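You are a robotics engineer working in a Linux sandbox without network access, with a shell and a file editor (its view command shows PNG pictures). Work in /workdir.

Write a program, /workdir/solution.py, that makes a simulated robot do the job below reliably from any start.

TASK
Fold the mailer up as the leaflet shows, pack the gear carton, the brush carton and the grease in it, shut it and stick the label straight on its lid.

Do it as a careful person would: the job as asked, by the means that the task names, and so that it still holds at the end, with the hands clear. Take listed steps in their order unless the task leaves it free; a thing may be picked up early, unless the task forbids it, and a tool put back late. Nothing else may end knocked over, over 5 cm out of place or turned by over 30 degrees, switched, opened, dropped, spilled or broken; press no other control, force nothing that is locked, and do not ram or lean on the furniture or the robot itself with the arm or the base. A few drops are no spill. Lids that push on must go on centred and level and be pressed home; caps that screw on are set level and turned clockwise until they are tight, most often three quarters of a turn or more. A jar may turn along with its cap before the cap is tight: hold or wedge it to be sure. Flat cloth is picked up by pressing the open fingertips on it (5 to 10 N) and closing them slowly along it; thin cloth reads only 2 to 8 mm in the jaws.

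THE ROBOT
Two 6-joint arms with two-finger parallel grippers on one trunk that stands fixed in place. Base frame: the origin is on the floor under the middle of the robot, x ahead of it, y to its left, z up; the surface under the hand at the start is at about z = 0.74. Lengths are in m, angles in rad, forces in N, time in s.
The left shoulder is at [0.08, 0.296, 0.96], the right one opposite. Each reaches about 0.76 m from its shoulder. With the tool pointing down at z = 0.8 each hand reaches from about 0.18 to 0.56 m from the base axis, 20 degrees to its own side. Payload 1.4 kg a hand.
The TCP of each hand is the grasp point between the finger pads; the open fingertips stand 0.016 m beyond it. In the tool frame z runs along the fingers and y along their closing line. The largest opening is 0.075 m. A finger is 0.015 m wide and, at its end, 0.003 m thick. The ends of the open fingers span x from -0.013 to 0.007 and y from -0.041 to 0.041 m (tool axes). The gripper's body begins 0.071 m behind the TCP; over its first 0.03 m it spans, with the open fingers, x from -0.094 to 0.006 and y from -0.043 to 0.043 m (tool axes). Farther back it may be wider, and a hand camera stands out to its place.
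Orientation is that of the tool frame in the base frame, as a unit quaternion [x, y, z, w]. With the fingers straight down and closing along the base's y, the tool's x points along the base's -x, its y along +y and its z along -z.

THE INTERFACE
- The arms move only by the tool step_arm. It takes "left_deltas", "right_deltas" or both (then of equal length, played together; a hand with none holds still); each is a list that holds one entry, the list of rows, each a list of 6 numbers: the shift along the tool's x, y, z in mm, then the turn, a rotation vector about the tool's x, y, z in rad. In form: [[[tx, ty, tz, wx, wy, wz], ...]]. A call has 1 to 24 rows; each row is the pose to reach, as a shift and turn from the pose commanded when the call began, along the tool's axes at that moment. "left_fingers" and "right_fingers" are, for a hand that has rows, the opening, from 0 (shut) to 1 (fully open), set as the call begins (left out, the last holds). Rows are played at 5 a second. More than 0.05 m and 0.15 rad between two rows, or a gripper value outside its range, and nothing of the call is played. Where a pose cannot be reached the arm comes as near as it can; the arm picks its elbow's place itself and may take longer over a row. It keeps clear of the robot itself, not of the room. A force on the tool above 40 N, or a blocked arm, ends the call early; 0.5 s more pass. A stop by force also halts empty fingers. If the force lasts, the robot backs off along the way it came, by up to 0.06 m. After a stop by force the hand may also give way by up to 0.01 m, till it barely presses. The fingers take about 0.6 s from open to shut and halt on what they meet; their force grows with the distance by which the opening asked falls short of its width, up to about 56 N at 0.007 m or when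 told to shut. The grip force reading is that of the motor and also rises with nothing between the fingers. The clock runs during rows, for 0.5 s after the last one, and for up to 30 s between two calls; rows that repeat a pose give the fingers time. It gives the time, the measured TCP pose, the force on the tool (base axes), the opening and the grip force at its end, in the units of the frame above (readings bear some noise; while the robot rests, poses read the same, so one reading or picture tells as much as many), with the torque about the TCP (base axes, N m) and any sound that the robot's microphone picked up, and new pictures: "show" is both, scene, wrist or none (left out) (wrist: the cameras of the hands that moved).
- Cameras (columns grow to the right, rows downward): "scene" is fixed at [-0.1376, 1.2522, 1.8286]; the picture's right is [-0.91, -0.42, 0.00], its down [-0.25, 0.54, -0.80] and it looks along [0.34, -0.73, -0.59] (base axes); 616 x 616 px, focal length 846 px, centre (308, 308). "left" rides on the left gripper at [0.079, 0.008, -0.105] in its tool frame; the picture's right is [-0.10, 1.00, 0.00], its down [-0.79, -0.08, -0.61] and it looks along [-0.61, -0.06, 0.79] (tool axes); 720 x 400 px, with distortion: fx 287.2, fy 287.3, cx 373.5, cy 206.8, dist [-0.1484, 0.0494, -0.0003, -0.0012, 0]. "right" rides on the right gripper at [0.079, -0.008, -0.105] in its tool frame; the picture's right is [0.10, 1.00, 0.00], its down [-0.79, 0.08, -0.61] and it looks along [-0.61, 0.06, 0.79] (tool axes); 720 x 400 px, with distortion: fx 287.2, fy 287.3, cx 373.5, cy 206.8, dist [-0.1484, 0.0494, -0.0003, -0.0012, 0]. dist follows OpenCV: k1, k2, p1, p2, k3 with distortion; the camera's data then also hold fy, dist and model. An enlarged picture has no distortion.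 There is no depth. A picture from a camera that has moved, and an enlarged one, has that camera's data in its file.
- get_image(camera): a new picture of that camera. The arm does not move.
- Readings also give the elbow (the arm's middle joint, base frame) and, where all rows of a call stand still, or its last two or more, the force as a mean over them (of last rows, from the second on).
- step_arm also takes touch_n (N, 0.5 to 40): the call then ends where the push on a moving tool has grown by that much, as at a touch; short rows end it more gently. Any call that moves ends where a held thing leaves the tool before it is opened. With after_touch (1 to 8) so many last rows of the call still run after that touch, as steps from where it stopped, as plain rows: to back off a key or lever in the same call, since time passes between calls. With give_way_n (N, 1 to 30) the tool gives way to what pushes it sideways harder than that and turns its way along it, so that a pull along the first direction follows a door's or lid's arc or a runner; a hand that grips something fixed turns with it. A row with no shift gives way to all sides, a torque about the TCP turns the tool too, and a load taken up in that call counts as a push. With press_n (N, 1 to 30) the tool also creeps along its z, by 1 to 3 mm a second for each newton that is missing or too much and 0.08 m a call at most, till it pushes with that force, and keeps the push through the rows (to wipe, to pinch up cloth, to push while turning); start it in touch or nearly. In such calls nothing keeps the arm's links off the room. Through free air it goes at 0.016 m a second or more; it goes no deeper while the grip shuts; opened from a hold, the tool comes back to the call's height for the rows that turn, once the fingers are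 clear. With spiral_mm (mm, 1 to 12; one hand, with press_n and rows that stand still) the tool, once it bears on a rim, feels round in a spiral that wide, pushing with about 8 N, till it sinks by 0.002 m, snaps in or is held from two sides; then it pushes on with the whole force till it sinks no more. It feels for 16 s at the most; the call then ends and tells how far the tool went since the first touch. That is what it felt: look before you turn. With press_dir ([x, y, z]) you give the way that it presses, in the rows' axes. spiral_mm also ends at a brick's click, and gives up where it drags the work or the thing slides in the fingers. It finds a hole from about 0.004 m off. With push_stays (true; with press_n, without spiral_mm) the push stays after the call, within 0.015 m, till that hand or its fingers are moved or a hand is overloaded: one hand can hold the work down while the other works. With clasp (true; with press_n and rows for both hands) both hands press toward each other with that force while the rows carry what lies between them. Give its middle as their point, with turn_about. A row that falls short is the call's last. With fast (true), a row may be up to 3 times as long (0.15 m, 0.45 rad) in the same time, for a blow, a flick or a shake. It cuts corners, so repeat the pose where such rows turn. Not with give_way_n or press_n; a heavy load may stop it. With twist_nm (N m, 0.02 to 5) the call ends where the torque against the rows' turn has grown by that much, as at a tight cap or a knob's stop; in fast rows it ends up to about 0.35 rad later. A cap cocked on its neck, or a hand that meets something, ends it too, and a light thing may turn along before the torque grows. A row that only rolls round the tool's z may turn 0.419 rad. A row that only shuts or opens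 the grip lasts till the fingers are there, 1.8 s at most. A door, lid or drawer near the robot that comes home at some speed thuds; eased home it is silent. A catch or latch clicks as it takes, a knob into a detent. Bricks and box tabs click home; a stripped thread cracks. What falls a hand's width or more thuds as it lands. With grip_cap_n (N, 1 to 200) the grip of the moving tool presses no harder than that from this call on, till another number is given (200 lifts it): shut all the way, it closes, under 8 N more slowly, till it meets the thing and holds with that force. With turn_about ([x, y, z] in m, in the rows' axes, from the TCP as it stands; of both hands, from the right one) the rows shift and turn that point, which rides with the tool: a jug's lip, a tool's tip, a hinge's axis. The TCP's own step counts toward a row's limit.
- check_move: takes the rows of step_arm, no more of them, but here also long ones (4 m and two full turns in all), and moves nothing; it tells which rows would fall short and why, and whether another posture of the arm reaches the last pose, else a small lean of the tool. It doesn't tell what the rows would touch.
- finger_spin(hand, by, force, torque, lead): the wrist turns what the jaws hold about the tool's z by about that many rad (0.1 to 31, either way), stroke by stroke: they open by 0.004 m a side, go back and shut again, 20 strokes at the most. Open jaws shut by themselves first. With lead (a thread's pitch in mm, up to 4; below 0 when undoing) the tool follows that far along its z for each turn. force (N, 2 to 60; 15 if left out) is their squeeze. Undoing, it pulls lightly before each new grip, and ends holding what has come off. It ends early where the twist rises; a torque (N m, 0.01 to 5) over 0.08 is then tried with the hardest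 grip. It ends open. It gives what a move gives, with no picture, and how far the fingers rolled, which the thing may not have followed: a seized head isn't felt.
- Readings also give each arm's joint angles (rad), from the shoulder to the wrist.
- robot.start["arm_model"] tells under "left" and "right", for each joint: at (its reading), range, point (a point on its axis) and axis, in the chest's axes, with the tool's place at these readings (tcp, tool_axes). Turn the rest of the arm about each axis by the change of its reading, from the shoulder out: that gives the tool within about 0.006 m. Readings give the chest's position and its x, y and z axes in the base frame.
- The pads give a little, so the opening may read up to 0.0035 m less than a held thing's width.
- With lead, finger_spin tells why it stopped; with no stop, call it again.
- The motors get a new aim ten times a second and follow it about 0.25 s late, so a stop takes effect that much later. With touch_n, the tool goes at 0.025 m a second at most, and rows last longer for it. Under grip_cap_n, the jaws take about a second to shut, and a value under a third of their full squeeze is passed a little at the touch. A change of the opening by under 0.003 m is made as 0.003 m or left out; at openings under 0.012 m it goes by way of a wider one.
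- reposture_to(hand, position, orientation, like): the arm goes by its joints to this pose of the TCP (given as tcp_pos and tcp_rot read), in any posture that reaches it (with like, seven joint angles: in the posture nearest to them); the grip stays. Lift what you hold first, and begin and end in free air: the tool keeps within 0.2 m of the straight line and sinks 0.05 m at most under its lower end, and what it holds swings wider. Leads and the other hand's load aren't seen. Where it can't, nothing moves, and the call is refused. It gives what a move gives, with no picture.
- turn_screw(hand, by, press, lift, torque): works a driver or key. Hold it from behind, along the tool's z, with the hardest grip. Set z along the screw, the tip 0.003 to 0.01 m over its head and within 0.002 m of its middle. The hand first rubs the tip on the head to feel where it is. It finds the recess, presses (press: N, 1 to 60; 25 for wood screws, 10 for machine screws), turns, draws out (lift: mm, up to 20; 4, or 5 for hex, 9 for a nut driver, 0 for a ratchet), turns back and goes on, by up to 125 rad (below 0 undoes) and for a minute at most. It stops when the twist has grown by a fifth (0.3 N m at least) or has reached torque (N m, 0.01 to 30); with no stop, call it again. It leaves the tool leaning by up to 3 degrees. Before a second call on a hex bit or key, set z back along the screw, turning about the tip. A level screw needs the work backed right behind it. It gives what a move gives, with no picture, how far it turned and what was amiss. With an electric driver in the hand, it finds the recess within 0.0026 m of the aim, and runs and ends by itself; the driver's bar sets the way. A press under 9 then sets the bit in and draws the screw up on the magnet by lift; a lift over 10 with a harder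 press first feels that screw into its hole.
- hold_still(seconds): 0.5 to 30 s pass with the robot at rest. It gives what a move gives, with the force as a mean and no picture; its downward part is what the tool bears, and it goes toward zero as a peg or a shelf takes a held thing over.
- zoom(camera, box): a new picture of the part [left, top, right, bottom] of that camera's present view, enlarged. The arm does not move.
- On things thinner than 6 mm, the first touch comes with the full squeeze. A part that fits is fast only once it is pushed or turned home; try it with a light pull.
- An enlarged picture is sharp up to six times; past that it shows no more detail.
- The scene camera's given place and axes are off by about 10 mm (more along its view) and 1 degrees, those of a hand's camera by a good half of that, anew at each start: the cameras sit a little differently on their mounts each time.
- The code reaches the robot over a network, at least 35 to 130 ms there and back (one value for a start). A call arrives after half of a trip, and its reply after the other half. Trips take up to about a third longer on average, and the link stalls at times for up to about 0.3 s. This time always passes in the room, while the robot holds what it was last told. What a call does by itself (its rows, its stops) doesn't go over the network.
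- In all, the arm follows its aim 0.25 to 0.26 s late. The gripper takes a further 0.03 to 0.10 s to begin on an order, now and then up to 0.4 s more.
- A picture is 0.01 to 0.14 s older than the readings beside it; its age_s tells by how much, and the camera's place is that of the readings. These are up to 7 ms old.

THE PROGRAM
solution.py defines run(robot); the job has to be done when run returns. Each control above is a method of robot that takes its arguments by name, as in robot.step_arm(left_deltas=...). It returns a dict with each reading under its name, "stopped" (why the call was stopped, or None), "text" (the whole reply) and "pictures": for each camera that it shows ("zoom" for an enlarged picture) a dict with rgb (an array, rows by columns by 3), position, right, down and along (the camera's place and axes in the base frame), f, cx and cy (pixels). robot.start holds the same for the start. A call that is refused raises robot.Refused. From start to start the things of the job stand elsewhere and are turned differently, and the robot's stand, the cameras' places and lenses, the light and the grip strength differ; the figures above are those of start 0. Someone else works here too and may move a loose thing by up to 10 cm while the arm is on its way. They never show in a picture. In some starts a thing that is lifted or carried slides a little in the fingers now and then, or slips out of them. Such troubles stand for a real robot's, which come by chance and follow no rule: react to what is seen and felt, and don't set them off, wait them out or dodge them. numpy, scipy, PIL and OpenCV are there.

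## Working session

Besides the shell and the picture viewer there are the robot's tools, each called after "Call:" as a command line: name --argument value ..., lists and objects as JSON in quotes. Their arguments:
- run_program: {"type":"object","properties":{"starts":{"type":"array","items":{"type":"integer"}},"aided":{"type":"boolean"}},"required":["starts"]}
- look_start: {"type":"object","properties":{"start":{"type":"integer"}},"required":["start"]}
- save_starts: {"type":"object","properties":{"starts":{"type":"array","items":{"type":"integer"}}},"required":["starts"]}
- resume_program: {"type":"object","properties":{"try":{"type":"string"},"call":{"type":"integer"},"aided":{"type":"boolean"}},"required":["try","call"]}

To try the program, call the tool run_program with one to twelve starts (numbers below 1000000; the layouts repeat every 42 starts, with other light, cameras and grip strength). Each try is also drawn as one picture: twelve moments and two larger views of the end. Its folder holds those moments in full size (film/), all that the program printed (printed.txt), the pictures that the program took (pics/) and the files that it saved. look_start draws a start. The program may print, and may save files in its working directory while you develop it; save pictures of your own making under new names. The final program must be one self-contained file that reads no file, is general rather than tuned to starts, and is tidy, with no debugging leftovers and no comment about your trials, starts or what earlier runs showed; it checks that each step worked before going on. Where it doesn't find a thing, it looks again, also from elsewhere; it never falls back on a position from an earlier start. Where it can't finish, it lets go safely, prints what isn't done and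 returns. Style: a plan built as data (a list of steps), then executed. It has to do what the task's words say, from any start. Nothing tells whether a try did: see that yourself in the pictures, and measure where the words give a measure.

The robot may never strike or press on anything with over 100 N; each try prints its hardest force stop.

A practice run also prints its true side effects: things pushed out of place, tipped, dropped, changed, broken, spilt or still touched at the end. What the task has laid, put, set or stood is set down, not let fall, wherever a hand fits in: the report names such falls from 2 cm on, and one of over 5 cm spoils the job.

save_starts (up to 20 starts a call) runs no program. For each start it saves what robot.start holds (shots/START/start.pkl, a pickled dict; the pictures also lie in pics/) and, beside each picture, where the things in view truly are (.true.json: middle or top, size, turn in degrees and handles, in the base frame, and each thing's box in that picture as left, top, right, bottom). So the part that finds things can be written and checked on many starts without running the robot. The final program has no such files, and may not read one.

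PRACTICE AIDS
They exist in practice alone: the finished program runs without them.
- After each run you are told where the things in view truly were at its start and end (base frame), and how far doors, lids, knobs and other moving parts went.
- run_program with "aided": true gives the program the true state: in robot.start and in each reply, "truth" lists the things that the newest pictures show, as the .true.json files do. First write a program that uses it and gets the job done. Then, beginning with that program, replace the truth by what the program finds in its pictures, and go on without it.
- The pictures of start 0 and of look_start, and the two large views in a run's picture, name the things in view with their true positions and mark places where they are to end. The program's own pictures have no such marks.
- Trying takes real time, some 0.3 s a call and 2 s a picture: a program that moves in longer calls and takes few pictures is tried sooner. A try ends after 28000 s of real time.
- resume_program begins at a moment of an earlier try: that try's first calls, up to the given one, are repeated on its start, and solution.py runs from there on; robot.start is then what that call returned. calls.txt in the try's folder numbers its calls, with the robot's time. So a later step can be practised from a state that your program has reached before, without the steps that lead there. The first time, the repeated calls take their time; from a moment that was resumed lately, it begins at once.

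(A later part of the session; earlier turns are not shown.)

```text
truly, at the start (base frame, m): mailer middle [0.343, -0.04, 0.741], turned -86.0 degrees; gear carton middle [0.408, 0.315, 0.75], turned 31.0 degrees; mailer inside top [0.347, -0.039, 0.743], turned -86.0 degrees; brush carton middle [0.279, 0.391, 0.749], turned -180.0 degrees; grease middle [0.435, 0.224, 0.75], turned 161.0 degrees; label middle [0.499, -0.346, 0.815], turned -109.0 degrees; mailer front wall middle [0.258, -0.046, 0.741], turned to 0.0 degrees (shut 90.0, open 0.0); mailer right front ear middle [0.268, -0.16, 0.741], turned to -0.0 degrees (shut 90.0, open 0.0); mailer left front ear middle [0.251, 0.069, 0.741], turned to -0.0 degrees (shut 90.0, open 0.0); mailer right outer wall middle [0.352, -0.162, 0.741], turned to -0.0 degrees (shut 90.0, open 0.0); mailer left inner wall middle [0.33, 0.147, 0.741], turned to 0.0 degrees (shut 90.0, open 0.0); mailer left outer wall middle [0.334, 0.083, 0.741], turned to -0.0 degrees (shut 90.0, open 0.0); mailer left wall top middle [0.332, 0.115, 0.741], turned to 0.0 degrees (shut 90.0, open 0.0); mailer right wall top middle [0.355, -0.194, 0.741], turned to 0.0 degrees (shut 90.0, open 0.0); mailer back wall middle [0.429, -0.033, 0.741], turned to -0.0 degrees (shut 90.0, open 0.0); mailer right inner wall middle [0.357, -0.226, 0.741], turned to 0.0 degrees (shut 90.0, open 0.0)
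truly, at the end (base frame, m): mailer middle [0.34, -0.048, 0.741], turned -85.0 degrees; gear carton middle [0.408, 0.315, 0.75], turned 31.0 degrees; mailer inside top [0.344, -0.048, 0.743], turned -85.0 degrees; brush carton middle [0.279, 0.391, 0.749], turned -180.0 degrees; grease middle [0.435, 0.224, 0.75], turned 161.0 degrees; label middle [0.499, -0.346, 0.815], turned -109.0 degrees; mailer left outer wall middle [0.33, 0.074, 0.742], turned to 0.1 degrees (shut 90.0, open 0.0); mailer left wall top middle [0.327, 0.106, 0.742], turned to -0.0 degrees (shut 90.0, open 0.0); mailer left back ear middle [0.414, 0.073, 0.742], turned to 0.2 degrees (shut 90.0, open 0.0); mailer left front ear middle [0.247, 0.059, 0.742], turned to 0.5 degrees (shut 90.0, open 0.0); mailer left inner wall middle [0.325, 0.138, 0.742], turned to -0.0 degrees (shut 90.0, open 0.0); mailer back wall middle [0.425, -0.041, 0.741], turned to 0.0 degrees (shut 90.0, open 0.0); mailer front wall middle [0.255, -0.055, 0.742], turned to 0.2 degrees (shut 90.0, open 0.0); mailer left lid wing middle [0.501, 0.069, 0.742], turned to 0.1 degrees (shut 90.0, open 0.0); mailer lid middle [0.509, -0.034, 0.742], turned to 0.1 degrees (shut 90.0, open 0.0); mailer right outer wall middle [0.35, -0.17, 0.742], turned to 0.7 degrees (shut 90.0, open 0.0)
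truly, parts that move: mailer front wall turns from 90 (shut) to 0 (open) degrees: 0 at the start, 0 to 0.2 on the way, 0.2 at the end; mailer right front ear turns from 90 (shut) to 0 (open) degrees: -0 at the start, -0 to -0 on the way, -0 at the end; mailer left front ear turns from 90 (shut) to 0 (open) degrees: -0 at the start, -0 to 0.5 on the way, 0.5 at the end; mailer right outer wall turns from 90 (shut) to 0 (open) degrees: -0 at the start, -0 to 0.8 on the way, 0.7 at the end; mailer left inner wall turns from 90 (shut) to 0 (open) degrees: 0 at the start, 0 to 0 on the way, -0 at the end; mailer left outer wall turns from 90 (shut) to 0 (open) degrees: -0 at the start, -0 to 0.2 on the way, 0.1 at the end; mailer left wall top turns from 90 (shut) to 0 (open) degrees: 0 at the start, 0 to 0 on the way, -0 at the end; mailer right wall top turns from 90 (shut) to 0 (open) degrees: 0 at the start, 0 to 0 on the way, 0 at the end

start 8: the program ran to its end; ended at 367 s after 208 calls; force stops 0; side effects: none; picture: runs/060_start8/film.png
truly, at the start (base frame, m): mailer middle [0.343, 0.009, 0.741], turned -129.0 degrees; gear carton middle [0.368, 0.25, 0.75], turned 89.0 degrees; mailer inside top [0.346, 0.007, 0.743], turned -129.0 degrees; brush carton middle [0.494, 0.326, 0.749], turned 68.0 degrees; grease middle [0.581, 0.165, 0.75], turned -65.0 degrees; label middle [0.426, -0.34, 0.815], turned -115.0 degrees; mailer right outer wall middle [0.266, -0.086, 0.741], turned to -0.0 degrees (shut 90.0, open 0.0); mailer right wall top middle [0.245, -0.111, 0.741], turned to 0.0 degrees (shut 90.0, open 0.0); mailer right front ear middle [0.205, -0.027, 0.741], turned to -0.0 degrees (shut 90.0, open 0.0); mailer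 right inner wall middle [0.225, -0.135, 0.741], turned to 0.0 degrees (shut 90.0, open 0.0); mailer right back ear middle [0.336, -0.133, 0.741], turned to 0.0 degrees (shut 90.0, open 0.0); mailer front wall middle [0.277, 0.063, 0.741], turned to 0.0 degrees (shut 90.0, open 0.0); mailer back wall middle [0.409, -0.045, 0.741], turned to -0.0 degrees (shut 90.0, open 0.0); mailer right lid wing middle [0.41, -0.179, 0.741], turned to 0.0 degrees (shut 90.0, open 0.0); mailer lid middle [0.474, -0.098, 0.741], turned to -0.0 degrees (shut 90.0, open 0.0); mailer left outer wall middle [0.421, 0.104, 0.741], turned to -0.0 degrees (shut 90.0, open 0.0)
truly, at the end (base frame, m): mailer middle [0.345, -0.008, 0.741], turned -132.0 degrees; gear carton middle [0.368, 0.25, 0.75], turned 89.0 degrees; mailer inside top [0.348, -0.011, 0.743], turned -132.0 degrees; brush carton middle [0.494, 0.326, 0.749], turned 68.0 degrees; grease middle [0.581, 0.165, 0.75], turned -65.0 degrees; label middle [0.426, -0.34, 0.815], turned -115.0 degrees; mailer left back ear middle [0.483, 0.022, 0.752], turned to 0.3 degrees (shut 90.0, open 0.0); mailer left outer wall middle [0.427, 0.083, 0.742], turned to 0.1 degrees (shut 90.0, open 0.0); mailer back wall middle [0.407, -0.064, 0.753], turned to 23.0 degrees (shut 90.0, open 0.0); mailer left wall top middle [0.449, 0.107, 0.742], turned to -0.1 degrees (shut 90.0, open 0.0); mailer left lid wing middle [0.534, -0.039, 0.786], turned to 0.5 degrees (shut 90.0, open 0.0); mailer left inner wall middle [0.47, 0.131, 0.742], turned to -0.0 degrees (shut 90.0, open 0.0); mailer lid middle [0.465, -0.115, 0.786], turned to -0.0 degrees (shut 90.0, open 0.0); mailer left front ear middle [0.359, 0.134, 0.742], turned to 0.7 degrees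 (shut 90.0, open 0.0); mailer front wall middle [0.282, 0.049, 0.742], turned to 0.1 degrees (shut 90.0, open 0.0); mailer right back ear middle [0.33, -0.148, 0.752], turned to 0.3 degrees (shut 90.0, open 0.0)
truly, parts that move: mailer right outer wall turns from 90 (shut) to 0 (open) degrees: -0 at the start, -0 to 0.6 on the way, 0.6 at the end; mailer right wall top turns from 90 (shut) to 0 (open) degrees: 0 at the start, 0 to 0 on the way, 0 at the end; mailer right front ear turns from 90 (shut) to 0 (open) degrees: -0 at the start, -0 to -0 on the way, 0 at the end; mailer right inner wall turns from 90 (shut) to 0 (open) degrees: 0 at the start, 0 to 0 on the way, 0 at the end; mailer right back ear turns from 90 (shut) to 0 (open) degrees: 0 at the start, 0 to 0.3 on the way, 0.3 at the end; mailer front wall turns from 90 (shut) to 0 (open) degrees: 0 at the start, -0.4 to 13.6 on the way, 0.1 at the end; mailer back wall turns from 90 (shut) to 0 (open) degrees: -0 at the start, -0 to 58.8 on the way, 23 at the end; mailer right lid wing turns from 90 (shut) to 0 (open) degrees: 0 at the start, 0 to 0 on the way, 0 at the end

start 9: the program ran to its end; ended at 298 s after 168 calls; force stops 0; side effects: none; picture: runs/060_start9/film.png
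truly, at the start (base frame, m): mailer middle [0.49, 0.01, 0.741], turned 11.0 degrees; gear carton middle [0.45, 0.402, 0.75], turned -156.0 degrees; mailer inside top [0.49, 0.013, 0.743], turned 11.0 degrees; brush carton middle [0.66, 0.168, 0.749], turned 99.0 degrees; grease middle [0.64, 0.275, 0.75], turned -152.0 degrees; label middle [0.589, -0.29, 0.815], turned -121.0 degrees; mailer left inner wall middle [0.307, -0.027, 0.741], turned to -0.0 degrees (shut 90.0, open 0.0); mailer left lid wing middle [0.356, 0.157, 0.741], turned to 0.0 degrees (shut 90.0, open 0.0); mailer left wall top middle [0.338, -0.02, 0.741], turned to -0.0 degrees (shut 90.0, open 0.0); mailer left outer wall middle [0.37, -0.014, 0.741], turned to -0.0 degrees (shut 90.0, open 0.0); mailer tuck flap middle [0.442, 0.254, 0.741], turned to -0.0 degrees (shut 90.0, open 0.0); mailer left front ear middle [0.394, -0.095, 0.741], turned to -0.0 degrees (shut 90.0, open 0.0); mailer lid middle [0.458, 0.176, 0.741], turned to -0.0 degrees (shut 90.0, open 0.0); mailer left back ear middle [0.361, 0.07, 0.741], turned to 0.0 degrees (shut 90.0, open 0.0); mailer back wall middle [0.474, 0.094, 0.741], turned to -0.0 degrees (shut 90.0, open 0.0); mailer front wall middle [0.507, -0.074, 0.741], turned to 0.0 degrees (shut 90.0, open 0.0)
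truly, at the end (base frame, m): mailer middle [0.483, 0.004, 0.742], turned 12.0 degrees; gear carton middle [0.45, 0.402, 0.75], turned -156.0 degrees; mailer inside top [0.483, 0.008, 0.743], turned 12.0 degrees; brush carton middle [0.66, 0.168, 0.749], turned 99.0 degrees; grease middle [0.64, 0.275, 0.75], turned -152.0 degrees; label middle [0.589, -0.29, 0.815], turned -121.0 degrees; mailer right outer wall middle [0.604, 0.029, 0.742], turned to 0.2 degrees (shut 90.0, open 0.0); mailer right wall top middle [0.635, 0.035, 0.742], turned to 0.0 degrees (shut 90.0, open 0.0); mailer right back ear middle [0.579, 0.11, 0.742], turned to 0.6 degrees (shut 90.0, open 0.0); mailer right front ear middle [0.613, -0.055, 0.742], turned to 0.1 degrees (shut 90.0, open 0.0); mailer right inner wall middle [0.666, 0.041, 0.742], turned to -0.0 degrees (shut 90.0, open 0.0); mailer front wall middle [0.501, -0.079, 0.742], turned to 0.0 degrees (shut 90.0, open 0.0); mailer back wall middle [0.466, 0.088, 0.741], turned to -0.0 degrees (shut 90.0, open 0.0); mailer right lid wing middle [0.551, 0.192, 0.742], turned to 0.6 degrees (shut 90.0, open 0.0); mailer lid middle [0.45, 0.17, 0.742], turned to 0.0 degrees (shut 90.0, open 0.0); mailer left outer wall middle [0.363, -0.021, 0.742], turned to 0.0 degrees (shut 90.0, open 0.0)
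truly, parts that move: mailer left inner wall turns from 90 (shut) to 0 (open) degrees: -0 at the start, -0 to -0 on the way, -0 at the end; mailer left lid wing turns from 90 (shut) to 0 (open) degrees: 0 at the start, 0 to 0 on the way, 0 at the end; mailer left wall top turns from 90 (shut) to 0 (open) degrees: -0 at the start, -0 to -0 on the way, -0 at the end; mailer left outer wall turns from 90 (shut) to 0 (open) degrees: -0 at the start, -0 to 0.1 on the way, 0 at the end; mailer tuck flap turns from 90 (shut) to 0 (open) degrees: -0 at the start, -0 to -0 on the way, -0 at the end; mailer left front ear turns from 90 (shut) to 0 (open) degrees: -0 at the start, -0 to -0 on the way, -0 at the end; mailer lid turns from 90 (shut) to 0 (open) degrees: -0 at the start, -0 to 0.2 on the way, 0 at the end; mailer left back ear turns from 90 (shut) to 0 (open) degrees: 0 at the start, 0 to 0 on the way, 0 at the end

start 10: the program ran to its end; ended at 106 s after 52 calls; force stops 0; side effects: none; picture: runs/060_start10/film.png
truly, at the start (base frame, m): mailer middle [0.421, 0.023, 0.741], turned -83.0 degrees; gear carton middle [0.543, 0.34, 0.75], turned 31.0 degrees; mailer inside top [0.425, 0.023, 0.743], turned -83.0 degrees; brush carton middle [0.395, 0.428, 0.749], turned 164.0 degrees; grease middle [0.582, 0.444, 0.75], turned -130.0 degrees; label middle [0.605, -0.299, 0.815], turned -108.0 degrees; mailer front wall middle [0.337, 0.012, 0.741], turned to 0.0 degrees (shut 90.0, open 0.0); mailer right front ear middle [0.352, -0.102, 0.741], turned to -0.0 degrees (shut 90.0, open 0.0); mailer left front ear middle [0.323, 0.126, 0.741], turned to -0.0 degrees (shut 90.0, open 0.0); mailer right outer wall middle [0.437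, -0.099, 0.741], turned to -0.0 degrees (shut 90.0, open 0.0); mailer right wall top middle [0.441, -0.131, 0.741], turned to 0.0 degrees (shut 90.0, open 0.0); mailer right inner wall middle [0.445, -0.162, 0.741], turned to 0.0 degrees (shut 90.0, open 0.0); mailer left outer wall middle [0.406, 0.144, 0.741], turned to -0.0 degrees (shut 90.0, open 0.0); mailer left wall top middle [0.401, 0.176, 0.741], turned to 0.0 degrees (shut 90.0, open 0.0); mailer back wall middle [0.506, 0.034, 0.741], turned to -0.0 degrees (shut 90.0, open 0.0); mailer right back ear middle [0.519, -0.081, 0.741], turned to 0.0 degrees (shut 90.0, open 0.0)
truly, at the end (base frame, m): mailer middle [0.421, 0.023, 0.741], turned -83.0 degrees; gear carton middle [0.543, 0.34, 0.75], turned 31.0 degrees; mailer inside top [0.425, 0.023, 0.743], turned -83.0 degrees; brush carton middle [0.395, 0.428, 0.749], turned 164.0 degrees; grease middle [0.582, 0.444, 0.75], turned -130.0 degrees; label middle [0.605, -0.299, 0.815], turned -108.0 degrees; mailer back wall middle [0.506, 0.034, 0.741], turned to -0.0 degrees (shut 90.0, open 0.0); mailer lid middle [0.589, 0.044, 0.741], turned to -0.0 degrees (shut 90.0, open 0.0); mailer left back ear middle [0.49, 0.147, 0.741], turned to 0.0 degrees (shut 90.0, open 0.0); mailer right back ear middle [0.519, -0.081, 0.741], turned to 0.0 degrees (shut 90.0, open 0.0); mailer left lid wing middle [0.577, 0.147, 0.741], turned to 0.0 degrees (shut 90.0, open 0.0); mailer left outer wall middle [0.406, 0.144, 0.741], turned to -0.0 degrees (shut 90.0, open 0.0); mailer right lid wing middle [0.603, -0.058, 0.741], turned to 0.0 degrees (shut 90.0, open 0.0); mailer right outer wall middle [0.437, -0.099, 0.741], turned to -0.0 degrees (shut 90.0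, open 0.0); mailer front wall middle [0.337, 0.012, 0.741], turned to 0.0 degrees (shut 90.0, open 0.0); mailer left wall top middle [0.401, 0.176, 0.741], turned to 0.0 degrees (shut 90.0, open 0.0)
truly, parts that move: mailer front wall turns from 90 (shut) to 0 (open) degrees: 0 at the start, 0 to 0 on the way, 0 at the end; mailer right front ear turns from 90 (shut) to 0 (open) degrees: -0 at the start, -0 to -0 on the way, -0 at the end; mailer left front ear turns from 90 (shut) to 0 (open) degrees: -0 at the start, -0 to -0 on the way, -0 at the end; mailer right outer wall turns from 90 (shut) to 0 (open) degrees: -0 at the start, -0 to -0 on the way, -0 at the end; mailer right wall top turns from 90 (shut) to 0 (open) degrees: 0 at the start, 0 to 0 on the way, 0 at the end; mailer right inner wall turns from 90 (shut) to 0 (open) degrees: 0 at the start, 0 to 0 on the way, 0 at the end; mailer left outer wall turns from 90 (shut) to 0 (open) degrees: -0 at the start, -0 to -0 on the way, -0 at the end; mailer left wall top turns from 90 (shut) to 0 (open) degrees: 0 at the start, 0 to 0 on the way, 0 at the end
Stopped because the right hand can't reach [0.55 0.01 0.85]. Not done: the whole job.

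start 12: the program ran to its end; ended at 297 s after 165 calls; force stops 0; side effects: none; picture: runs/060_start12/film.png
truly, at the start (base frame, m): mailer middle [0.395, 0.023, 0.741], turned -72.0 degrees; gear carton middle [0.568, 0.323, 0.75], turned 46.0 degrees; mailer inside top [0.399, 0.024, 0.743], turned -72.0 degrees; brush carton middle [0.341, 0.334, 0.749], turned 81.0 degrees; grease middle [0.418, 0.253, 0.75], turned -78.0 degrees; label middle [0.464, -0.299, 0.815], turned -105.0 degrees; mailer left inner wall middle [0.338, 0.201, 0.741], turned to 0.0 degrees (shut 90.0, open 0.0); mailer left wall top middle [0.348, 0.17, 0.741], turned to 0.0 degrees (shut 90.0, open 0.0); mailer left outer wall middle [0.358, 0.14, 0.741], turned to -0.0 degrees (shut 90.0, open 0.0); mailer left front ear middle [0.28, 0.107, 0.741], turned to -0.0 degrees (shut 90.0, open 0.0); mailer left back ear middle [0.44, 0.158, 0.741], turned to 0.0 degrees (shut 90.0, open 0.0); label feeder middle [0.505, -0.31, 0.777], turned -105.0 degrees; mailer left lid wing middle [0.526, 0.173, 0.741], turned to 0.0 degrees (shut 90.0, open 0.0); mailer front wall middle [0.314, -0.003, 0.741], turned to 0.0 degrees (shut 90.0, open 0.0); mailer back wall middle [0.476, 0.049, 0.741], turned to -0.0 degrees (shut 90.0, open 0.0); mailer right inner wall middle [0.451, -0.155, 0.741], turned to 0.0 degrees (shut 90.0, open 0.0)
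truly, at the end (base frame, m): mailer middle [0.397, 0.015, 0.742], turned -71.0 degrees; gear carton middle [0.568, 0.323, 0.75], turned 46.0 degrees; mailer inside top [0.401, 0.016, 0.743], turned -71.0 degrees; brush carton middle [0.341, 0.334, 0.749], turned 81.0 degrees; grease middle [0.418, 0.253, 0.75], turned -78.0 degrees; label middle [0.464, -0.299, 0.815], turned -105.0 degrees; mailer left outer wall middle [0.358, 0.131, 0.742], turned to 0.0 degrees (shut 90.0, open 0.0); mailer left wall top middle [0.347, 0.162, 0.742], turned to -0.0 degrees (shut 90.0, open 0.0); mailer left back ear middle [0.44, 0.151, 0.742], turned to 0.1 degrees (shut 90.0, open 0.0); mailer left front ear middle [0.28, 0.097, 0.742], turned to 0.0 degrees (shut 90.0, open 0.0); mailer left inner wall middle [0.337, 0.192, 0.742], turned to -0.0 degrees (shut 90.0, open 0.0); mailer back wall middle [0.478, 0.042, 0.741], turned to 0.0 degrees (shut 90.0, open 0.0); mailer front wall middle [0.316, -0.013, 0.742], turned to 0.1 degrees (shut 90.0, open 0.0); mailer left lid wing middle [0.525, 0.167, 0.742], turned to 0.1 degrees (shut 90.0, open 0.0); mailer lid middle [0.557, 0.069, 0.742], turned to 0.1 degrees (shut 90.0, open 0.0); mailer right outer wall middle [0.436, -0.101, 0.742], turned to 0.6 degrees (shut 90.0, open 0.0)
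truly, parts that move: mailer left inner wall turns from 90 (shut) to 0 (open) degrees: 0 at the start, 0 to 0 on the way, -0 at the end; mailer left wall top turns from 90 (shut) to 0 (open) degrees: 0 at the start, 0 to 0 on the way, -0 at the end; mailer left outer wall turns from 90 (shut) to 0 (open) degrees: -0 at the start, -0 to 0.1 on the way, 0 at the end; mailer left front ear turns from 90 (shut) to 0 (open) degrees: -0 at the start, -0 to -0 on the way, 0 at the end; mailer left back ear turns from 90 (shut) to 0 (open) degrees: 0 at the start, 0 to 0.1 on the way, 0.1 at the end; mailer left lid wing turns from 90 (shut) to 0 (open) degrees: 0 at the start, 0 to 0.2 on the way, 0.1 at the end; mailer front wall turns from 90 (shut) to 0 (open) degrees: 0 at the start, 0 to 0.1 on the way, 0.1 at the end; mailer back wall turns from 90 (shut) to 0 (open) degrees: -0 at the start, -0 to 0.2 on the way, 0 at the end

start 25: the program ran to its end; ended at 303 s after 165 calls; force stops 0; side effects: none; picture: runs/060_start25/film.png
truly, at the start (base frame, m): mailer middle [0.378, 0.029, 0.741], turned -98.0 degrees; gear carton middle [0.332, 0.429, 0.75], turned 99.0 degrees; mailer inside top [0.382, 0.028, 0.743], turned -98.0 degrees; brush carton middle [0.478, 0.304, 0.749], turned 145.0 degrees; grease middle [0.57, 0.261, 0.75], turned 3.0 degrees; label middle [0.486, -0.283, 0.815], turned -114.0 degrees; label feeder middle [0.525, -0.3, 0.777], turned -114.0 degrees; mailer right inner wall middle [0.351, -0.156, 0.741], turned to 0.0 degrees (shut 90.0, open 0.0); mailer right wall top middle [0.356, -0.124, 0.741], turned to 0.0 degrees (shut 90.0, open 0.0); mailer right outer wall middle [0.361, -0.092, 0.741],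 turned to -0.0 degrees (shut 90.0, open 0.0); mailer right front ear middle [0.278, -0.072, 0.741], turned to -0.0 degrees (shut 90.0, open 0.0); mailer right back ear middle [0.445, -0.097, 0.741], turned to 0.0 degrees (shut 90.0, open 0.0); mailer left inner wall middle [0.405, 0.214, 0.741], turned to 0.0 degrees (shut 90.0, open 0.0); mailer right lid wing middle [0.532, -0.098, 0.741], turned to 0.0 degrees (shut 90.0, open 0.0)
truly, at the end (base frame, m): mailer middle [0.376, 0.019, 0.741], turned -96.0 degrees; gear carton middle [0.332, 0.429, 0.75], turned 99.0 degrees; mailer inside top [0.38, 0.018, 0.743], turned -96.0 degrees; brush carton middle [0.478, 0.304, 0.749], turned 145.0 degrees; grease middle [0.57, 0.261, 0.75], turned 3.0 degrees; label middle [0.486, -0.283, 0.815], turned -114.0 degrees; mailer left outer wall middle [0.39, 0.141, 0.742], turned to 0.2 degrees (shut 90.0, open 0.0); mailer left wall top middle [0.393, 0.173, 0.742], turned to 0.0 degrees (shut 90.0, open 0.0); mailer left back ear middle [0.473, 0.124, 0.742], turned to 0.2 degrees (shut 90.0, open 0.0); mailer left front ear middle [0.305, 0.142, 0.742], turned to 0.2 degrees (shut 90.0, open 0.0); mailer left inner wall middle [0.397, 0.204, 0.742], turned to 0.0 degrees (shut 90.0, open 0.0); mailer back wall middle [0.462, 0.01, 0.741], turned to -0.0 degrees (shut 90.0, open 0.0); mailer front wall middle [0.292, 0.028, 0.742], turned to 0.2 degrees (shut 90.0, open 0.0); mailer left lid wing middle [0.557, 0.103, 0.742], turned to 0.2 degrees (shut 90.0, open 0.0); mailer lid middle [0.545, 0.0, 0.742], turned to 0.1 degrees (shut 90.0, open 0.0); mailer right outer wall middle [0.363, -0.103, 0.742], turned to 0.1 degrees (shut 90.0, open 0.0)
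truly, parts that move: mailer right inner wall turns from 90 (shut) to 0 (open) degrees: 0 at the start, 0 to 0 on the way, 0 at the end; mailer right wall top turns from 90 (shut) to 0 (open) degrees: 0 at the start, 0 to 0 on the way, 0 at the end; mailer right outer wall turns from 90 (shut) to 0 (open) degrees: -0 at the start, -0 to 0.6 on the way, 0.1 at the end; mailer right front ear turns from 90 (shut) to 0 (open) degrees: -0 at the start, -0 to -0 on the way, -0 at the end; mailer right back ear turns from 90 (shut) to 0 (open) degrees: 0 at the start, 0 to 0 on the way, 0 at the end; mailer left inner wall turns from 90 (shut) to 0 (open) degrees: 0 at the start, 0 to 0 on the way, 0 at the end; mailer right lid wing turns from 90 (shut) to 0 (open) degrees: 0 at the start, 0 to 0 on the way, 0 at the end; mailer front wall turns from 90 (shut) to 0 (open) degrees: 0 at the start, 0 to 0.2 on the way, 0.2 at the end
```

Call:
resume_program --try "059_start0" --call 842 --aided true

```text
start 0: the program ran to its end; ended at 1783 s after 51 calls; force stops 0; side effects: none; picture: runs/061_start0/film.png
truly, at the start (base frame, m): mailer middle [0.377, 0.004, 0.741], turned -104.0 degrees; gear carton middle [0.301, 0.287, 0.75], turned -97.0 degrees; mailer inside top [0.381, 0.003, 0.743], turned -104.0 degrees; brush carton middle [0.638, 0.302, 0.749], turned 142.0 degrees; grease middle [0.419, 0.329, 0.75], turned 54.0 degrees; label middle [0.46, -0.302, 0.815], turned -61.0 degrees; mailer right outer wall middle [0.347, -0.114, 0.741], turned to -0.0 degrees (shut 90.0, open 0.0); mailer right front ear middle [0.267, -0.086, 0.741], turned to -0.0 degrees (shut 90.0, open 0.0); mailer right wall top middle [0.339,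 -0.146, 0.741], turned to 0.0 degrees (shut 90.0, open 0.0); mailer right inner wall middle [0.331, -0.177, 0.741], turned to 0.0 degrees (shut 90.0, open 0.0); mailer left front ear middle [0.323, 0.136, 0.741], turned to -0.0 degrees (shut 90.0, open 0.0); mailer right back ear middle [0.43, -0.127, 0.741], turned to 0.0 degrees (shut 90.0, open 0.0); mailer front wall middle [0.294, 0.025, 0.741], turned to 0.0 degrees (shut 90.0, open 0.0); mailer left inner wall middle [0.423, 0.185, 0.741], turned to 0.0 degrees (shut 90.0, open 0.0); mailer left wall top middle [0.415, 0.155, 0.741], turned to 0.0 degrees (shut 90.0, open 0.0); mailer back wall middle [0.46, -0.017, 0.741], turned to -0.0 degrees (shut 90.0, open 0.0)
truly, at the end (base frame, m): mailer middle [0.346, 0.02, 0.741], turned -86.0 degrees; gear carton middle [0.346, -0.022, 0.753], turned -174.0 degrees; mailer inside top [0.35, 0.021, 0.743], turned -86.0 degrees; brush carton middle [0.342, 0.027, 0.752], turned 5.0 degrees; grease middle [0.338, 0.075, 0.753], turned -8.0 degrees; label middle [0.46, -0.302, 0.815], turned -61.0 degrees; mailer back wall middle [0.402, 0.025, 0.771], turned to 91.3 degrees (shut 90.0, open 0.0); mailer lid middle [0.357, 0.021, 0.832], turned to 52.4 degrees (shut 90.0, open 0.0); mailer tuck flap middle [0.29, 0.016, 0.853], turned to 62.1 degrees (shut 90.0, open 0.0); mailer right back ear middle [0.384, -0.067, 0.769], turned to 89.5 degrees (shut 90.0, open 0.0); mailer right inner wall middle [0.353, -0.066, 0.772], turned to 98.3 degrees (shut 90.0, open 0.0); mailer right lid wing middle [0.35, -0.062, 0.815], turned to 87.9 degrees (shut 90.0, open 0.0); mailer right wall top middle [0.353, -0.07, 0.8], turned to 80.9 degrees (shut 90.0, open 0.0);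 mailer left inner wall middle [0.34, 0.107, 0.772], turned to 97.9 degrees (shut 90.0, open 0.0); mailer left lid wing middle [0.338, 0.103, 0.815], turned to 87.9 degrees (shut 90.0, open 0.0); mailer right outer wall middle [0.353, -0.073, 0.771], turned to 89.6 degrees (shut 90.0, open 0.0)
truly, parts that move: mailer right outer wall turns from 90 (shut) to 0 (open) degrees: -0 at the start, -0.2 to 90.5 on the way, 89.6 at the end; mailer right front ear turns from 90 (shut) to 0 (open) degrees: -0 at the start, -7.4 to 164.6 on the way, 89.5 at the end; mailer right wall top turns from 90 (shut) to 0 (open) degrees: 0 at the start, -6.3 to 99.4 on the way, 80.9 at the end; mailer right inner wall turns from 90 (shut) to 0 (open) degrees: 0 at the start, -14.7 to 98.9 on the way, 98.3 at the end; mailer left front ear turns from 90 (shut) to 0 (open) degrees: -0 at the start, -7.4 to 160.7 on the way, 89.5 at the end; mailer right back ear turns from 90 (shut) to 0 (open) degrees: 0 at the start, -33.5 to 152.7 on the way, 89.5 at the end; mailer front wall turns from 90 (shut) to 0 (open) degrees: 0 at the start, 0 to 138.4 on the way, 90.3 at the end; mailer left inner wall turns from 90 (shut) to 0 (open) degrees: 0 at the start, -0.2 to 109.3 on the way, 97.9 at the end
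Setback at 'tuck the flap in': the card doesn't stay as it should
```

```bash
cd /workdir; ls -la; ls -la src dev; wc -l src/*.py; ls runs | tail -30
```

```text
total 184
drwxr-xr-x 11 agent agent   4096 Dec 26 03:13 .
drwxr-xr-x 22 root  root    4096 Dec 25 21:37 ..
drwxr-xr-x  2 agent agent   4096 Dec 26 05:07 __pycache__
drwxr-xr-x  3 agent agent   4096 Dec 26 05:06 dev
drwxr-xr-x  6 agent agent   4096 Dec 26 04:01 old
drwxr-xr-x  2 agent agent   4096 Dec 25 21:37 pics
drwxr-xr-x 79 agent agent   4096 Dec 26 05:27 runs
drwxr-xr-x 50 agent agent   4096 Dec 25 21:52 shots
-rw-r--r--  1 agent agent 141943 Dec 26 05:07 solution.py
drwxr-xr-x  2 agent agent   4096 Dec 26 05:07 src
drwxr-xr-x  3 agent agent   4096 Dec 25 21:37 start0
drwxr-xr-x  2 agent agent   4096 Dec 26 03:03 v
dev:
total 1656
drwxr-xr-x  3 agent agent    4096 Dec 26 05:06 .
drwxr-xr-x 11 agent agent    4096 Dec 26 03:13 ..
-rw-r--r--  1 agent agent    1510 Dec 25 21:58 base0.py
-rw-r--r--  1 agent agent    1808 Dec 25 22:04 bot1.py
-rwxr-xr-x  1 agent agent     274 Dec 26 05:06 build.sh
drwxr-xr-x  2 agent agent    4096 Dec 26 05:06 cache
-rw-r--r--  1 agent agent  276086 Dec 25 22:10 cal1.pkl
-rw-r--r--  1 agent agent    4699 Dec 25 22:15 calx.pkl
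-rw-r--r--  1 agent agent 1075672 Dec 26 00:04 coll.pkl
-rw-r--r--  1 agent agent    1334 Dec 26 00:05 coll.py
-rw-r--r--  1 agent agent   21452 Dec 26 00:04 coll2.pkl
-rw-r--r--  1 agent agent     484 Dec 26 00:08 coll3.pkl
-rw-r--r--  1 agent agent    2426 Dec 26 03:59 dry.py
-rw-r--r--  1 agent agent     603 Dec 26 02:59 e1.py
-rw-r--r--  1 agent agent    4215 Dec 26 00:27 e1_old.py
-rw-r--r--  1 agent agent    1664 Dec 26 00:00 e2.py
-rw-r--r--  1 agent agent    2585 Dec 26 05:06 e3.py
-rw-r--r--  1 agent agent     991 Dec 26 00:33 e_tilt.py
-rw-r--r--  1 agent agent   23047 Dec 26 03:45 frames.pkl
-rw-r--r--  1 agent agent    1050 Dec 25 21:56 geo.py
-rw-r--r--  1 agent agent   10357 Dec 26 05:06 harness.py
-rw-r--r--  1 agent agent    3272 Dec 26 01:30 job.py
-rw-r--r--  1 agent agent    1798 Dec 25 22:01 k0.py
-rw-r--r--  1 agent agent    6353 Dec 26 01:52 kin.py
-rwxr-xr-x  1 agent agent     246 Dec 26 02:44 l.sh
-rwxr-xr-x  1 agent agent     323 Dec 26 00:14 last.sh
-rw-r--r--  1 agent agent     988 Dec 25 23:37 lay.py
-rw-r--r--  1 agent agent    5932 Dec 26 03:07 leaf.pkl
-rw-r--r--  1 agent agent     300 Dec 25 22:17 lib.py
-rw-r--r--  1 agent agent    1664 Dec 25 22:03 lib0.py
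-rw-r--r--  1 agent agent     815 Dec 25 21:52 mont.py
-rw-r--r--  1 agent agent    1311 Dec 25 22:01 outl.py
-rw-r--r--  1 agent agent    1202 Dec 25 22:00 rect.py
-rw-r--r--  1 agent agent     950 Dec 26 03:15 rooms.py
-rw-r--r--  1 agent agent     575 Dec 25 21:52 survey.py
-rw-r--r--  1 agent agent     642 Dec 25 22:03 t1.py
-rw-r--r--  1 agent agent     662 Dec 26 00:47 t10.py
-rw-r--r--  1 agent agent     949 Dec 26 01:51 t12.py
-rw-r--r--  1 agent agent     623 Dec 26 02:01 t13.py
-rw-r--r--  1 agent agent    1460 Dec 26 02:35 t14.py
-rw-r--r--  1 agent agent     473 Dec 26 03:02 t15.py
-rw-r--r--  1 agent agent    1371 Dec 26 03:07 t16.py
-rw-r--r--  1 agent agent    1502 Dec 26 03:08 t17.py
-rw-r--r--  1 agent agent     951 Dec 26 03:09 t18.py
-rw-r--r--  1 agent agent    1187 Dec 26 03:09 t19.py
-rw-r--r--  1 agent agent    1347 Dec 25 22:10 t2.py
-rw-r--r--  1 agent agent    2912 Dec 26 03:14 t20.py
-rw-r--r--  1 agent agent     707 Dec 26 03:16 t21.py
-rw-r--r--  1 agent agent    2863 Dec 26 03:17 t22.py
-rw-r--r--  1 agent agent    1540 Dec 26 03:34 t23.py
-rw-r--r--  1 agent agent    5100 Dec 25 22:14 t3.py
-rw-r--r--  1 agent agent    2048 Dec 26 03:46 t30.py
-rw-r--r--  1 agent agent     737 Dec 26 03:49 t31.py
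-rw-r--r--  1 agent agent    1511 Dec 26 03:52 t32.py
-rw-r--r--  1 agent agent     944 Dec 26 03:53 t33.py
-rw-r--r--  1 agent agent     540 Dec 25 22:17 t4.py
-rw-r--r--  1 agent agent     549 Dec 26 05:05 t40.py
-rw-r--r--  1 agent agent    1160 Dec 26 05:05 t41.py
-rw-r--r--  1 agent agent     550 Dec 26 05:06 t42.py
-rw-r--r--  1 agent agent     793 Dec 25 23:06 t5.py
-rw-r--r--  1 agent agent    1223 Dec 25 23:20 t6.py
-rw-r--r--  1 agent agent    1170 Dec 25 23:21 t7.py
-rw-r--r--  1 agent agent     937 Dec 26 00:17 t8.py
-rw-r--r--  1 agent agent    1302 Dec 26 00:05 t9.py
-rw-r--r--  1 agent agent     960 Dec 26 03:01 tops.py
-rw-r--r--  1 agent agent    1569 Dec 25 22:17 truth.py
-rw-r--r--  1 agent agent    4753 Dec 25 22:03 vis0.py

src:
total 160
drwxr-xr-x  2 agent agent  4096 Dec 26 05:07 .
drwxr-xr-x 11 agent agent  4096 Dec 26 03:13 ..
-rw-r--r--  1 agent agent  3641 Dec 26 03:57 a_math.py
-rw-r--r--  1 agent agent  5698 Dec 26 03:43 b_card.py
-rw-r--r--  1 agent agent  7738 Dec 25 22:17 c_view.py
-rw-r--r--  1 agent agent 14313 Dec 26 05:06 d_arm.py
-rw-r--r--  1 agent agent  7510 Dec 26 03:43 e_body.py
-rw-r--r--  1 agent agent 11599 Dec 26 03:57 f_hand.py
-rw-r--r--  1 agent agent 17902 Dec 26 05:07 g_moves.py
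-rw-r--r--  1 agent agent  7971 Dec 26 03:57 h_rehearse.py
-rw-r--r--  1 agent agent  4814 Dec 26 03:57 hh_grasp.py
-rw-r--r--  1 agent agent  6620 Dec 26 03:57 i_route.py
-rw-r--r--  1 agent agent  8840 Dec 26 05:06 j_pilot.py
-rw-r--r--  1 agent agent  6204 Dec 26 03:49 k_things.py
-rw-r--r--  1 agent agent 10895 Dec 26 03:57 m_job.py
-rw-r--r--  1 agent agent  4135 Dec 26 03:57 n_survey.py
-rw-r--r--  1 agent agent  9469 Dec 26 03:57 o_plan.py
   118 src/a_math.py
   124 src/b_card.py
   153 src/c_view.py
   290 src/d_arm.py
   152 src/e_body.py
   259 src/f_hand.py
   307 src/g_moves.py
   159 src/h_rehearse.py
    87 src/hh_grasp.py
   125 src/i_route.py
   155 src/j_pilot.py
   112 src/k_things.py
   218 src/m_job.py
    87 src/n_survey.py
   218 src/o_plan.py
  2564 total
048_start25
049_start25
050_start25
051_start25
052_start25
053_start25
054_start25
055_start25
056_start25
057_start25
058_start25
059_start0
059_start1
059_start12
059_start25
059_start4
059_start8
060_start0
060_start1
060_start10
060_start12
060_start2
060_start25
060_start3
060_start4
060_start5
060_start6
060_start8
060_start9
061_start0
```

```bash
cd /workdir; cat dev/e3.py; for s in 0 1 2 3; do echo == $s; grep -E "profile|force |tilt" runs/060_start$s/log.txt | head -30; done
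```

```text
def bridge_experiment(job):
    room=job.room; rng=np.random.default_rng(int(room.box[0,3]*1e5))
    def margin(g):
        r=rehearse(g,[Loosen({})],room.angles); return min([r.margins(room,room.box[None])[0]]+[r.footprint_margins(t,room.box[None])[0] for t in room.items.values()])
    grips=sorted([Grip(c,h) for c in CASTS for h in BRIDGES],key=margin,reverse=True); grip=grips[0]; ok=margin(grip)>0
    if not ok:
        grip=max(grips,key=lambda g:rehearse(g,[],room.angles).margins(room,room.box[None])[0])
    cast,hold=grip; name=cast.hand(HOLDER); arm=job.rig.arms[name]; say(describe(grip),hold.tip[0,3],'tilt ok',ok)
    global log_verify
    def play(*m): job.play(cast.moves(list(m)))
    def local(): return cast.tip(inverse(room.box)@arm.tip)
    def corner(): return (apply(local(),[0.006,0,0])-apply(hold.tip,[0.006,0,0]))*1e3+[0.8,0,0.5]
    Job.verify=lambda j,n,m,t,p:m.exact and j.rig.settle(n,t,p)
    for force in rng.permutation([10,16,24,35]):
        job.rig.look('scene'); room.box=tbox(job); down=raised(hold.tip,1.5)
        play(Move({HOLDER:[raised(down,40),raised(down,8)]},fingers={HOLDER:0.046},grip_cap_n=200))
        prof=[]
        for dx in (-5,-4,-3,-2,-1,0,1,2):
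            at=shifted(down,dx,0,0)
            play(Move({HOLDER:[raised(at,3),raised(at,3),at,(at,press(4))]},0.005,rest=2)); prof.append((dx,*corner()))
            play(Move({HOLDER:[at,raised(at,3)]},0.005,rest=0))
        say('profile',' '.join(f'{p[1]:.1f}:{p[3]:.1f}' for p in prof))
        best=min(prof,key=lambda p:p[3]); at=shifted(down,best[0],0,0)
        play(Move({HOLDER:[raised(at,3),raised(at,3),at,(at,press(4))]},0.005,rest=2)); c0=corner()
        play(Move({HOLDER:(at,press(5))},fingers={HOLDER:0.0},grip_cap_n=int(force),rest=8))
        text=f'force {force} at {fmt(c0,1)} -> {fmt(corner(),1)} w {arm.width*1e3:.1f} gf {job.rig.reply[name+"_gripper_force"]:.0f}'
        if arm.width>0.02:
            h=copy(hold); h.tip=shifted(hold.tip,corner()[0]-0.8,0,0); play(Move({HOLDER:h.tip}))
            try:
                for m in (loosen_moves(h) if ok else [Move({HOLDER:[raised(h.tip,12),h.tip]},0.005)]):
                    m.options['carrying']=True; m.dwell=0; play(m); text+=f' {arm.width*1e3:.1f}'
            except Failed as e: text+=' LOST'
        say(text); play(Move({HOLDER:local()},fingers={HOLDER:0.046},grip_cap_n=200,rest=2),Move({HOLDER:raised(local(),20)},0.01))
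        room.angles={n:0.0 for n in CREASES}
_ready2=get_ready
def get_ready(job):
    _ready2(job)
    if not RESUME: bridge_experiment(job); raise KeyboardInterrupt
== 0
L-1 Bridge -0.08011171142306145 tilt ok False
profile -6.1:1.2 -4.4:0.7 -3.2:0.8 -3.1:1.1 -2.3:1.0 -1.3:0.9 -0.3:0.8 0.0:-0.0
force 10 at [0.1 -1.2 -0.2] -> [0.3 0.1 -0.6] w 34.3 gf 13 34.3
profile -5.3:0.8 -5.0:0.8 -4.4:0.7 -2.5:0.9 -1.6:1.0 -1.5:0.7 -0.5:-0.4 0.2:-0.7
force 24 at [-0.5 -1.7 -0.6] -> [-0.2 -0.4 -1.0] w 34.1 gf 22 34.1
profile -5.2:0.7 -4.4:0.6 -4.1:0.5 -2.2:0.9 -2.1:0.7 -1.3:0.8 0.2:-0.4 0.8:-0.7
force 35 at [0.5 -1.2 -0.6] -> [0.1 -0.3 -1.0] w 34.1 gf 33 34.1
profile -6.1:1.3 -4.8:0.8 -3.0:1.1 -2.1:1.1 -1.4:1.0 -0.3:0.8 0.3:-0.7 -0.5:-0.1
force 16 at [-1.3 -0.7 -0.4] -> [-1.5 -1.2 -1.0] w 34.3 gf 10 34.3
== 1
L-1 Bridge -0.08011171142306145 tilt ok False
profile -6.6:0.8 -4.5:0.7 -4.4:0.7 -2.2:1.1 -0.9:1.1 -1.9:1.2 0.1:0.7 0.2:-1.1
force 24 at [-0.4 -0.2 -0.4] -> [-0.0 0.2 -1.0] w 34.0 gf 24 34.0
profile -6.0:0.9 -5.0:0.7 -3.4:1.1 -2.7:1.2 -2.0:1.0 -1.4:1.1 -0.8:-0.7 -0.5:-0.6
force 35 at [-1.4 0.5 -0.9] -> [-1.6 1.5 -0.8] w 34.0 gf 34 34.0
profile -6.3:1.3 -4.8:0.9 -3.4:1.2 -4.5:0.7 -2.2:1.0 -1.2:1.0 -1.1:-0.7 -0.8:-0.8
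force 10 at [-0.6 0.2 -1.2] -> [-0.8 0.9 -1.3] w 34.4 gf 10 34.4
profile -6.2:0.9 -4.8:0.6 -4.5:0.5 -2.8:1.1 -2.5:1.1 -0.7:1.2 -0.8:-0.4 -0.8:-0.4
force 16 at [-2.3 -0.5 -0.5] -> [-1.8 0.4 -1.0] w 34.2 gf 15 34.2
== 2
L-1 Bridge 0.09188828857693856 tilt ok True
profile -5.2:1.7 -3.5:1.7 -2.5:1.6 -0.8:1.6 -1.1:1.7 -0.3:1.7 1.2:-0.3 0.8:-0.3
force 10 at [0.7 0.2 0.3] -> [0.6 0.6 -0.2] w 34.6 gf 12 LOST
profile -5.4:1.8 -5.1:1.8 -3.8:1.6 -2.2:1.8 -1.3:1.7 -1.3:1.7 -0.4:1.6 0.1:1.7
force 35 at [-4.1 1.0 1.7] -> [-4.2 1.4 1.8] w 0.0 gf 6
profile -6.5:1.7 -4.3:1.6 -3.5:1.8 -2.0:2.0 -0.5:1.8 -0.4:0.0 -0.6:0.1 0.4:-0.4
force 24 at [-0.3 0.7 -0.2] -> [-0.4 0.3 -0.3] w 34.2 gf 24 LOST
profile -5.0:1.8 -4.7:1.6 -3.9:1.5 -2.1:1.9 -0.5:1.3 0.1:-0.3 -0.3:-0.6 -0.4:-0.2
force 16 at [-0.6 0.3 -0.4] -> [-0.7 1.2 -0.6] w 34.6 gf 14 LOST
== 3
R-1 Bridge -0.08011171142306145 tilt ok False
profile -3.9:1.9 -1.9:2.3 -3.2:2.4 -2.1:2.2 -0.8:2.2 -0.9:2.4 0.3:0.2 0.4:0.5
force 24 at [0.1 1.5 0.1] -> [0.5 0.6 0.0] w 34.0 gf 24 34.0
profile -3.8:2.0 -3.2:1.7 -1.7:2.2 -0.5:1.8 -0.6:2.2 0.2:0.7 0.8:0.8 0.9:0.6
force 35 at [1.7 -0.8 0.9] -> [0.9 0.2 -0.1] w 34.0 gf 32 34.0
profile -4.8:1.7 -1.9:2.0 -2.6:2.2 -1.2:2.1 -0.5:1.9 0.7:2.2 1.0:0.2 0.1:0.9
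force 16 at [0.6 2.4 -0.3] -> [1.0 1.0 0.1] w 34.3 gf 16 34.3
profile -5.2:1.9 -3.7:2.2 -2.0:2.0 -1.2:2.2 -0.6:2.5 0.2:2.1 0.4:2.0 0.5:0.8
force 10 at [1.5 2.2 0.5] -> [1.3 1.8 0.3] w 34.3 gf 12 34.3
```

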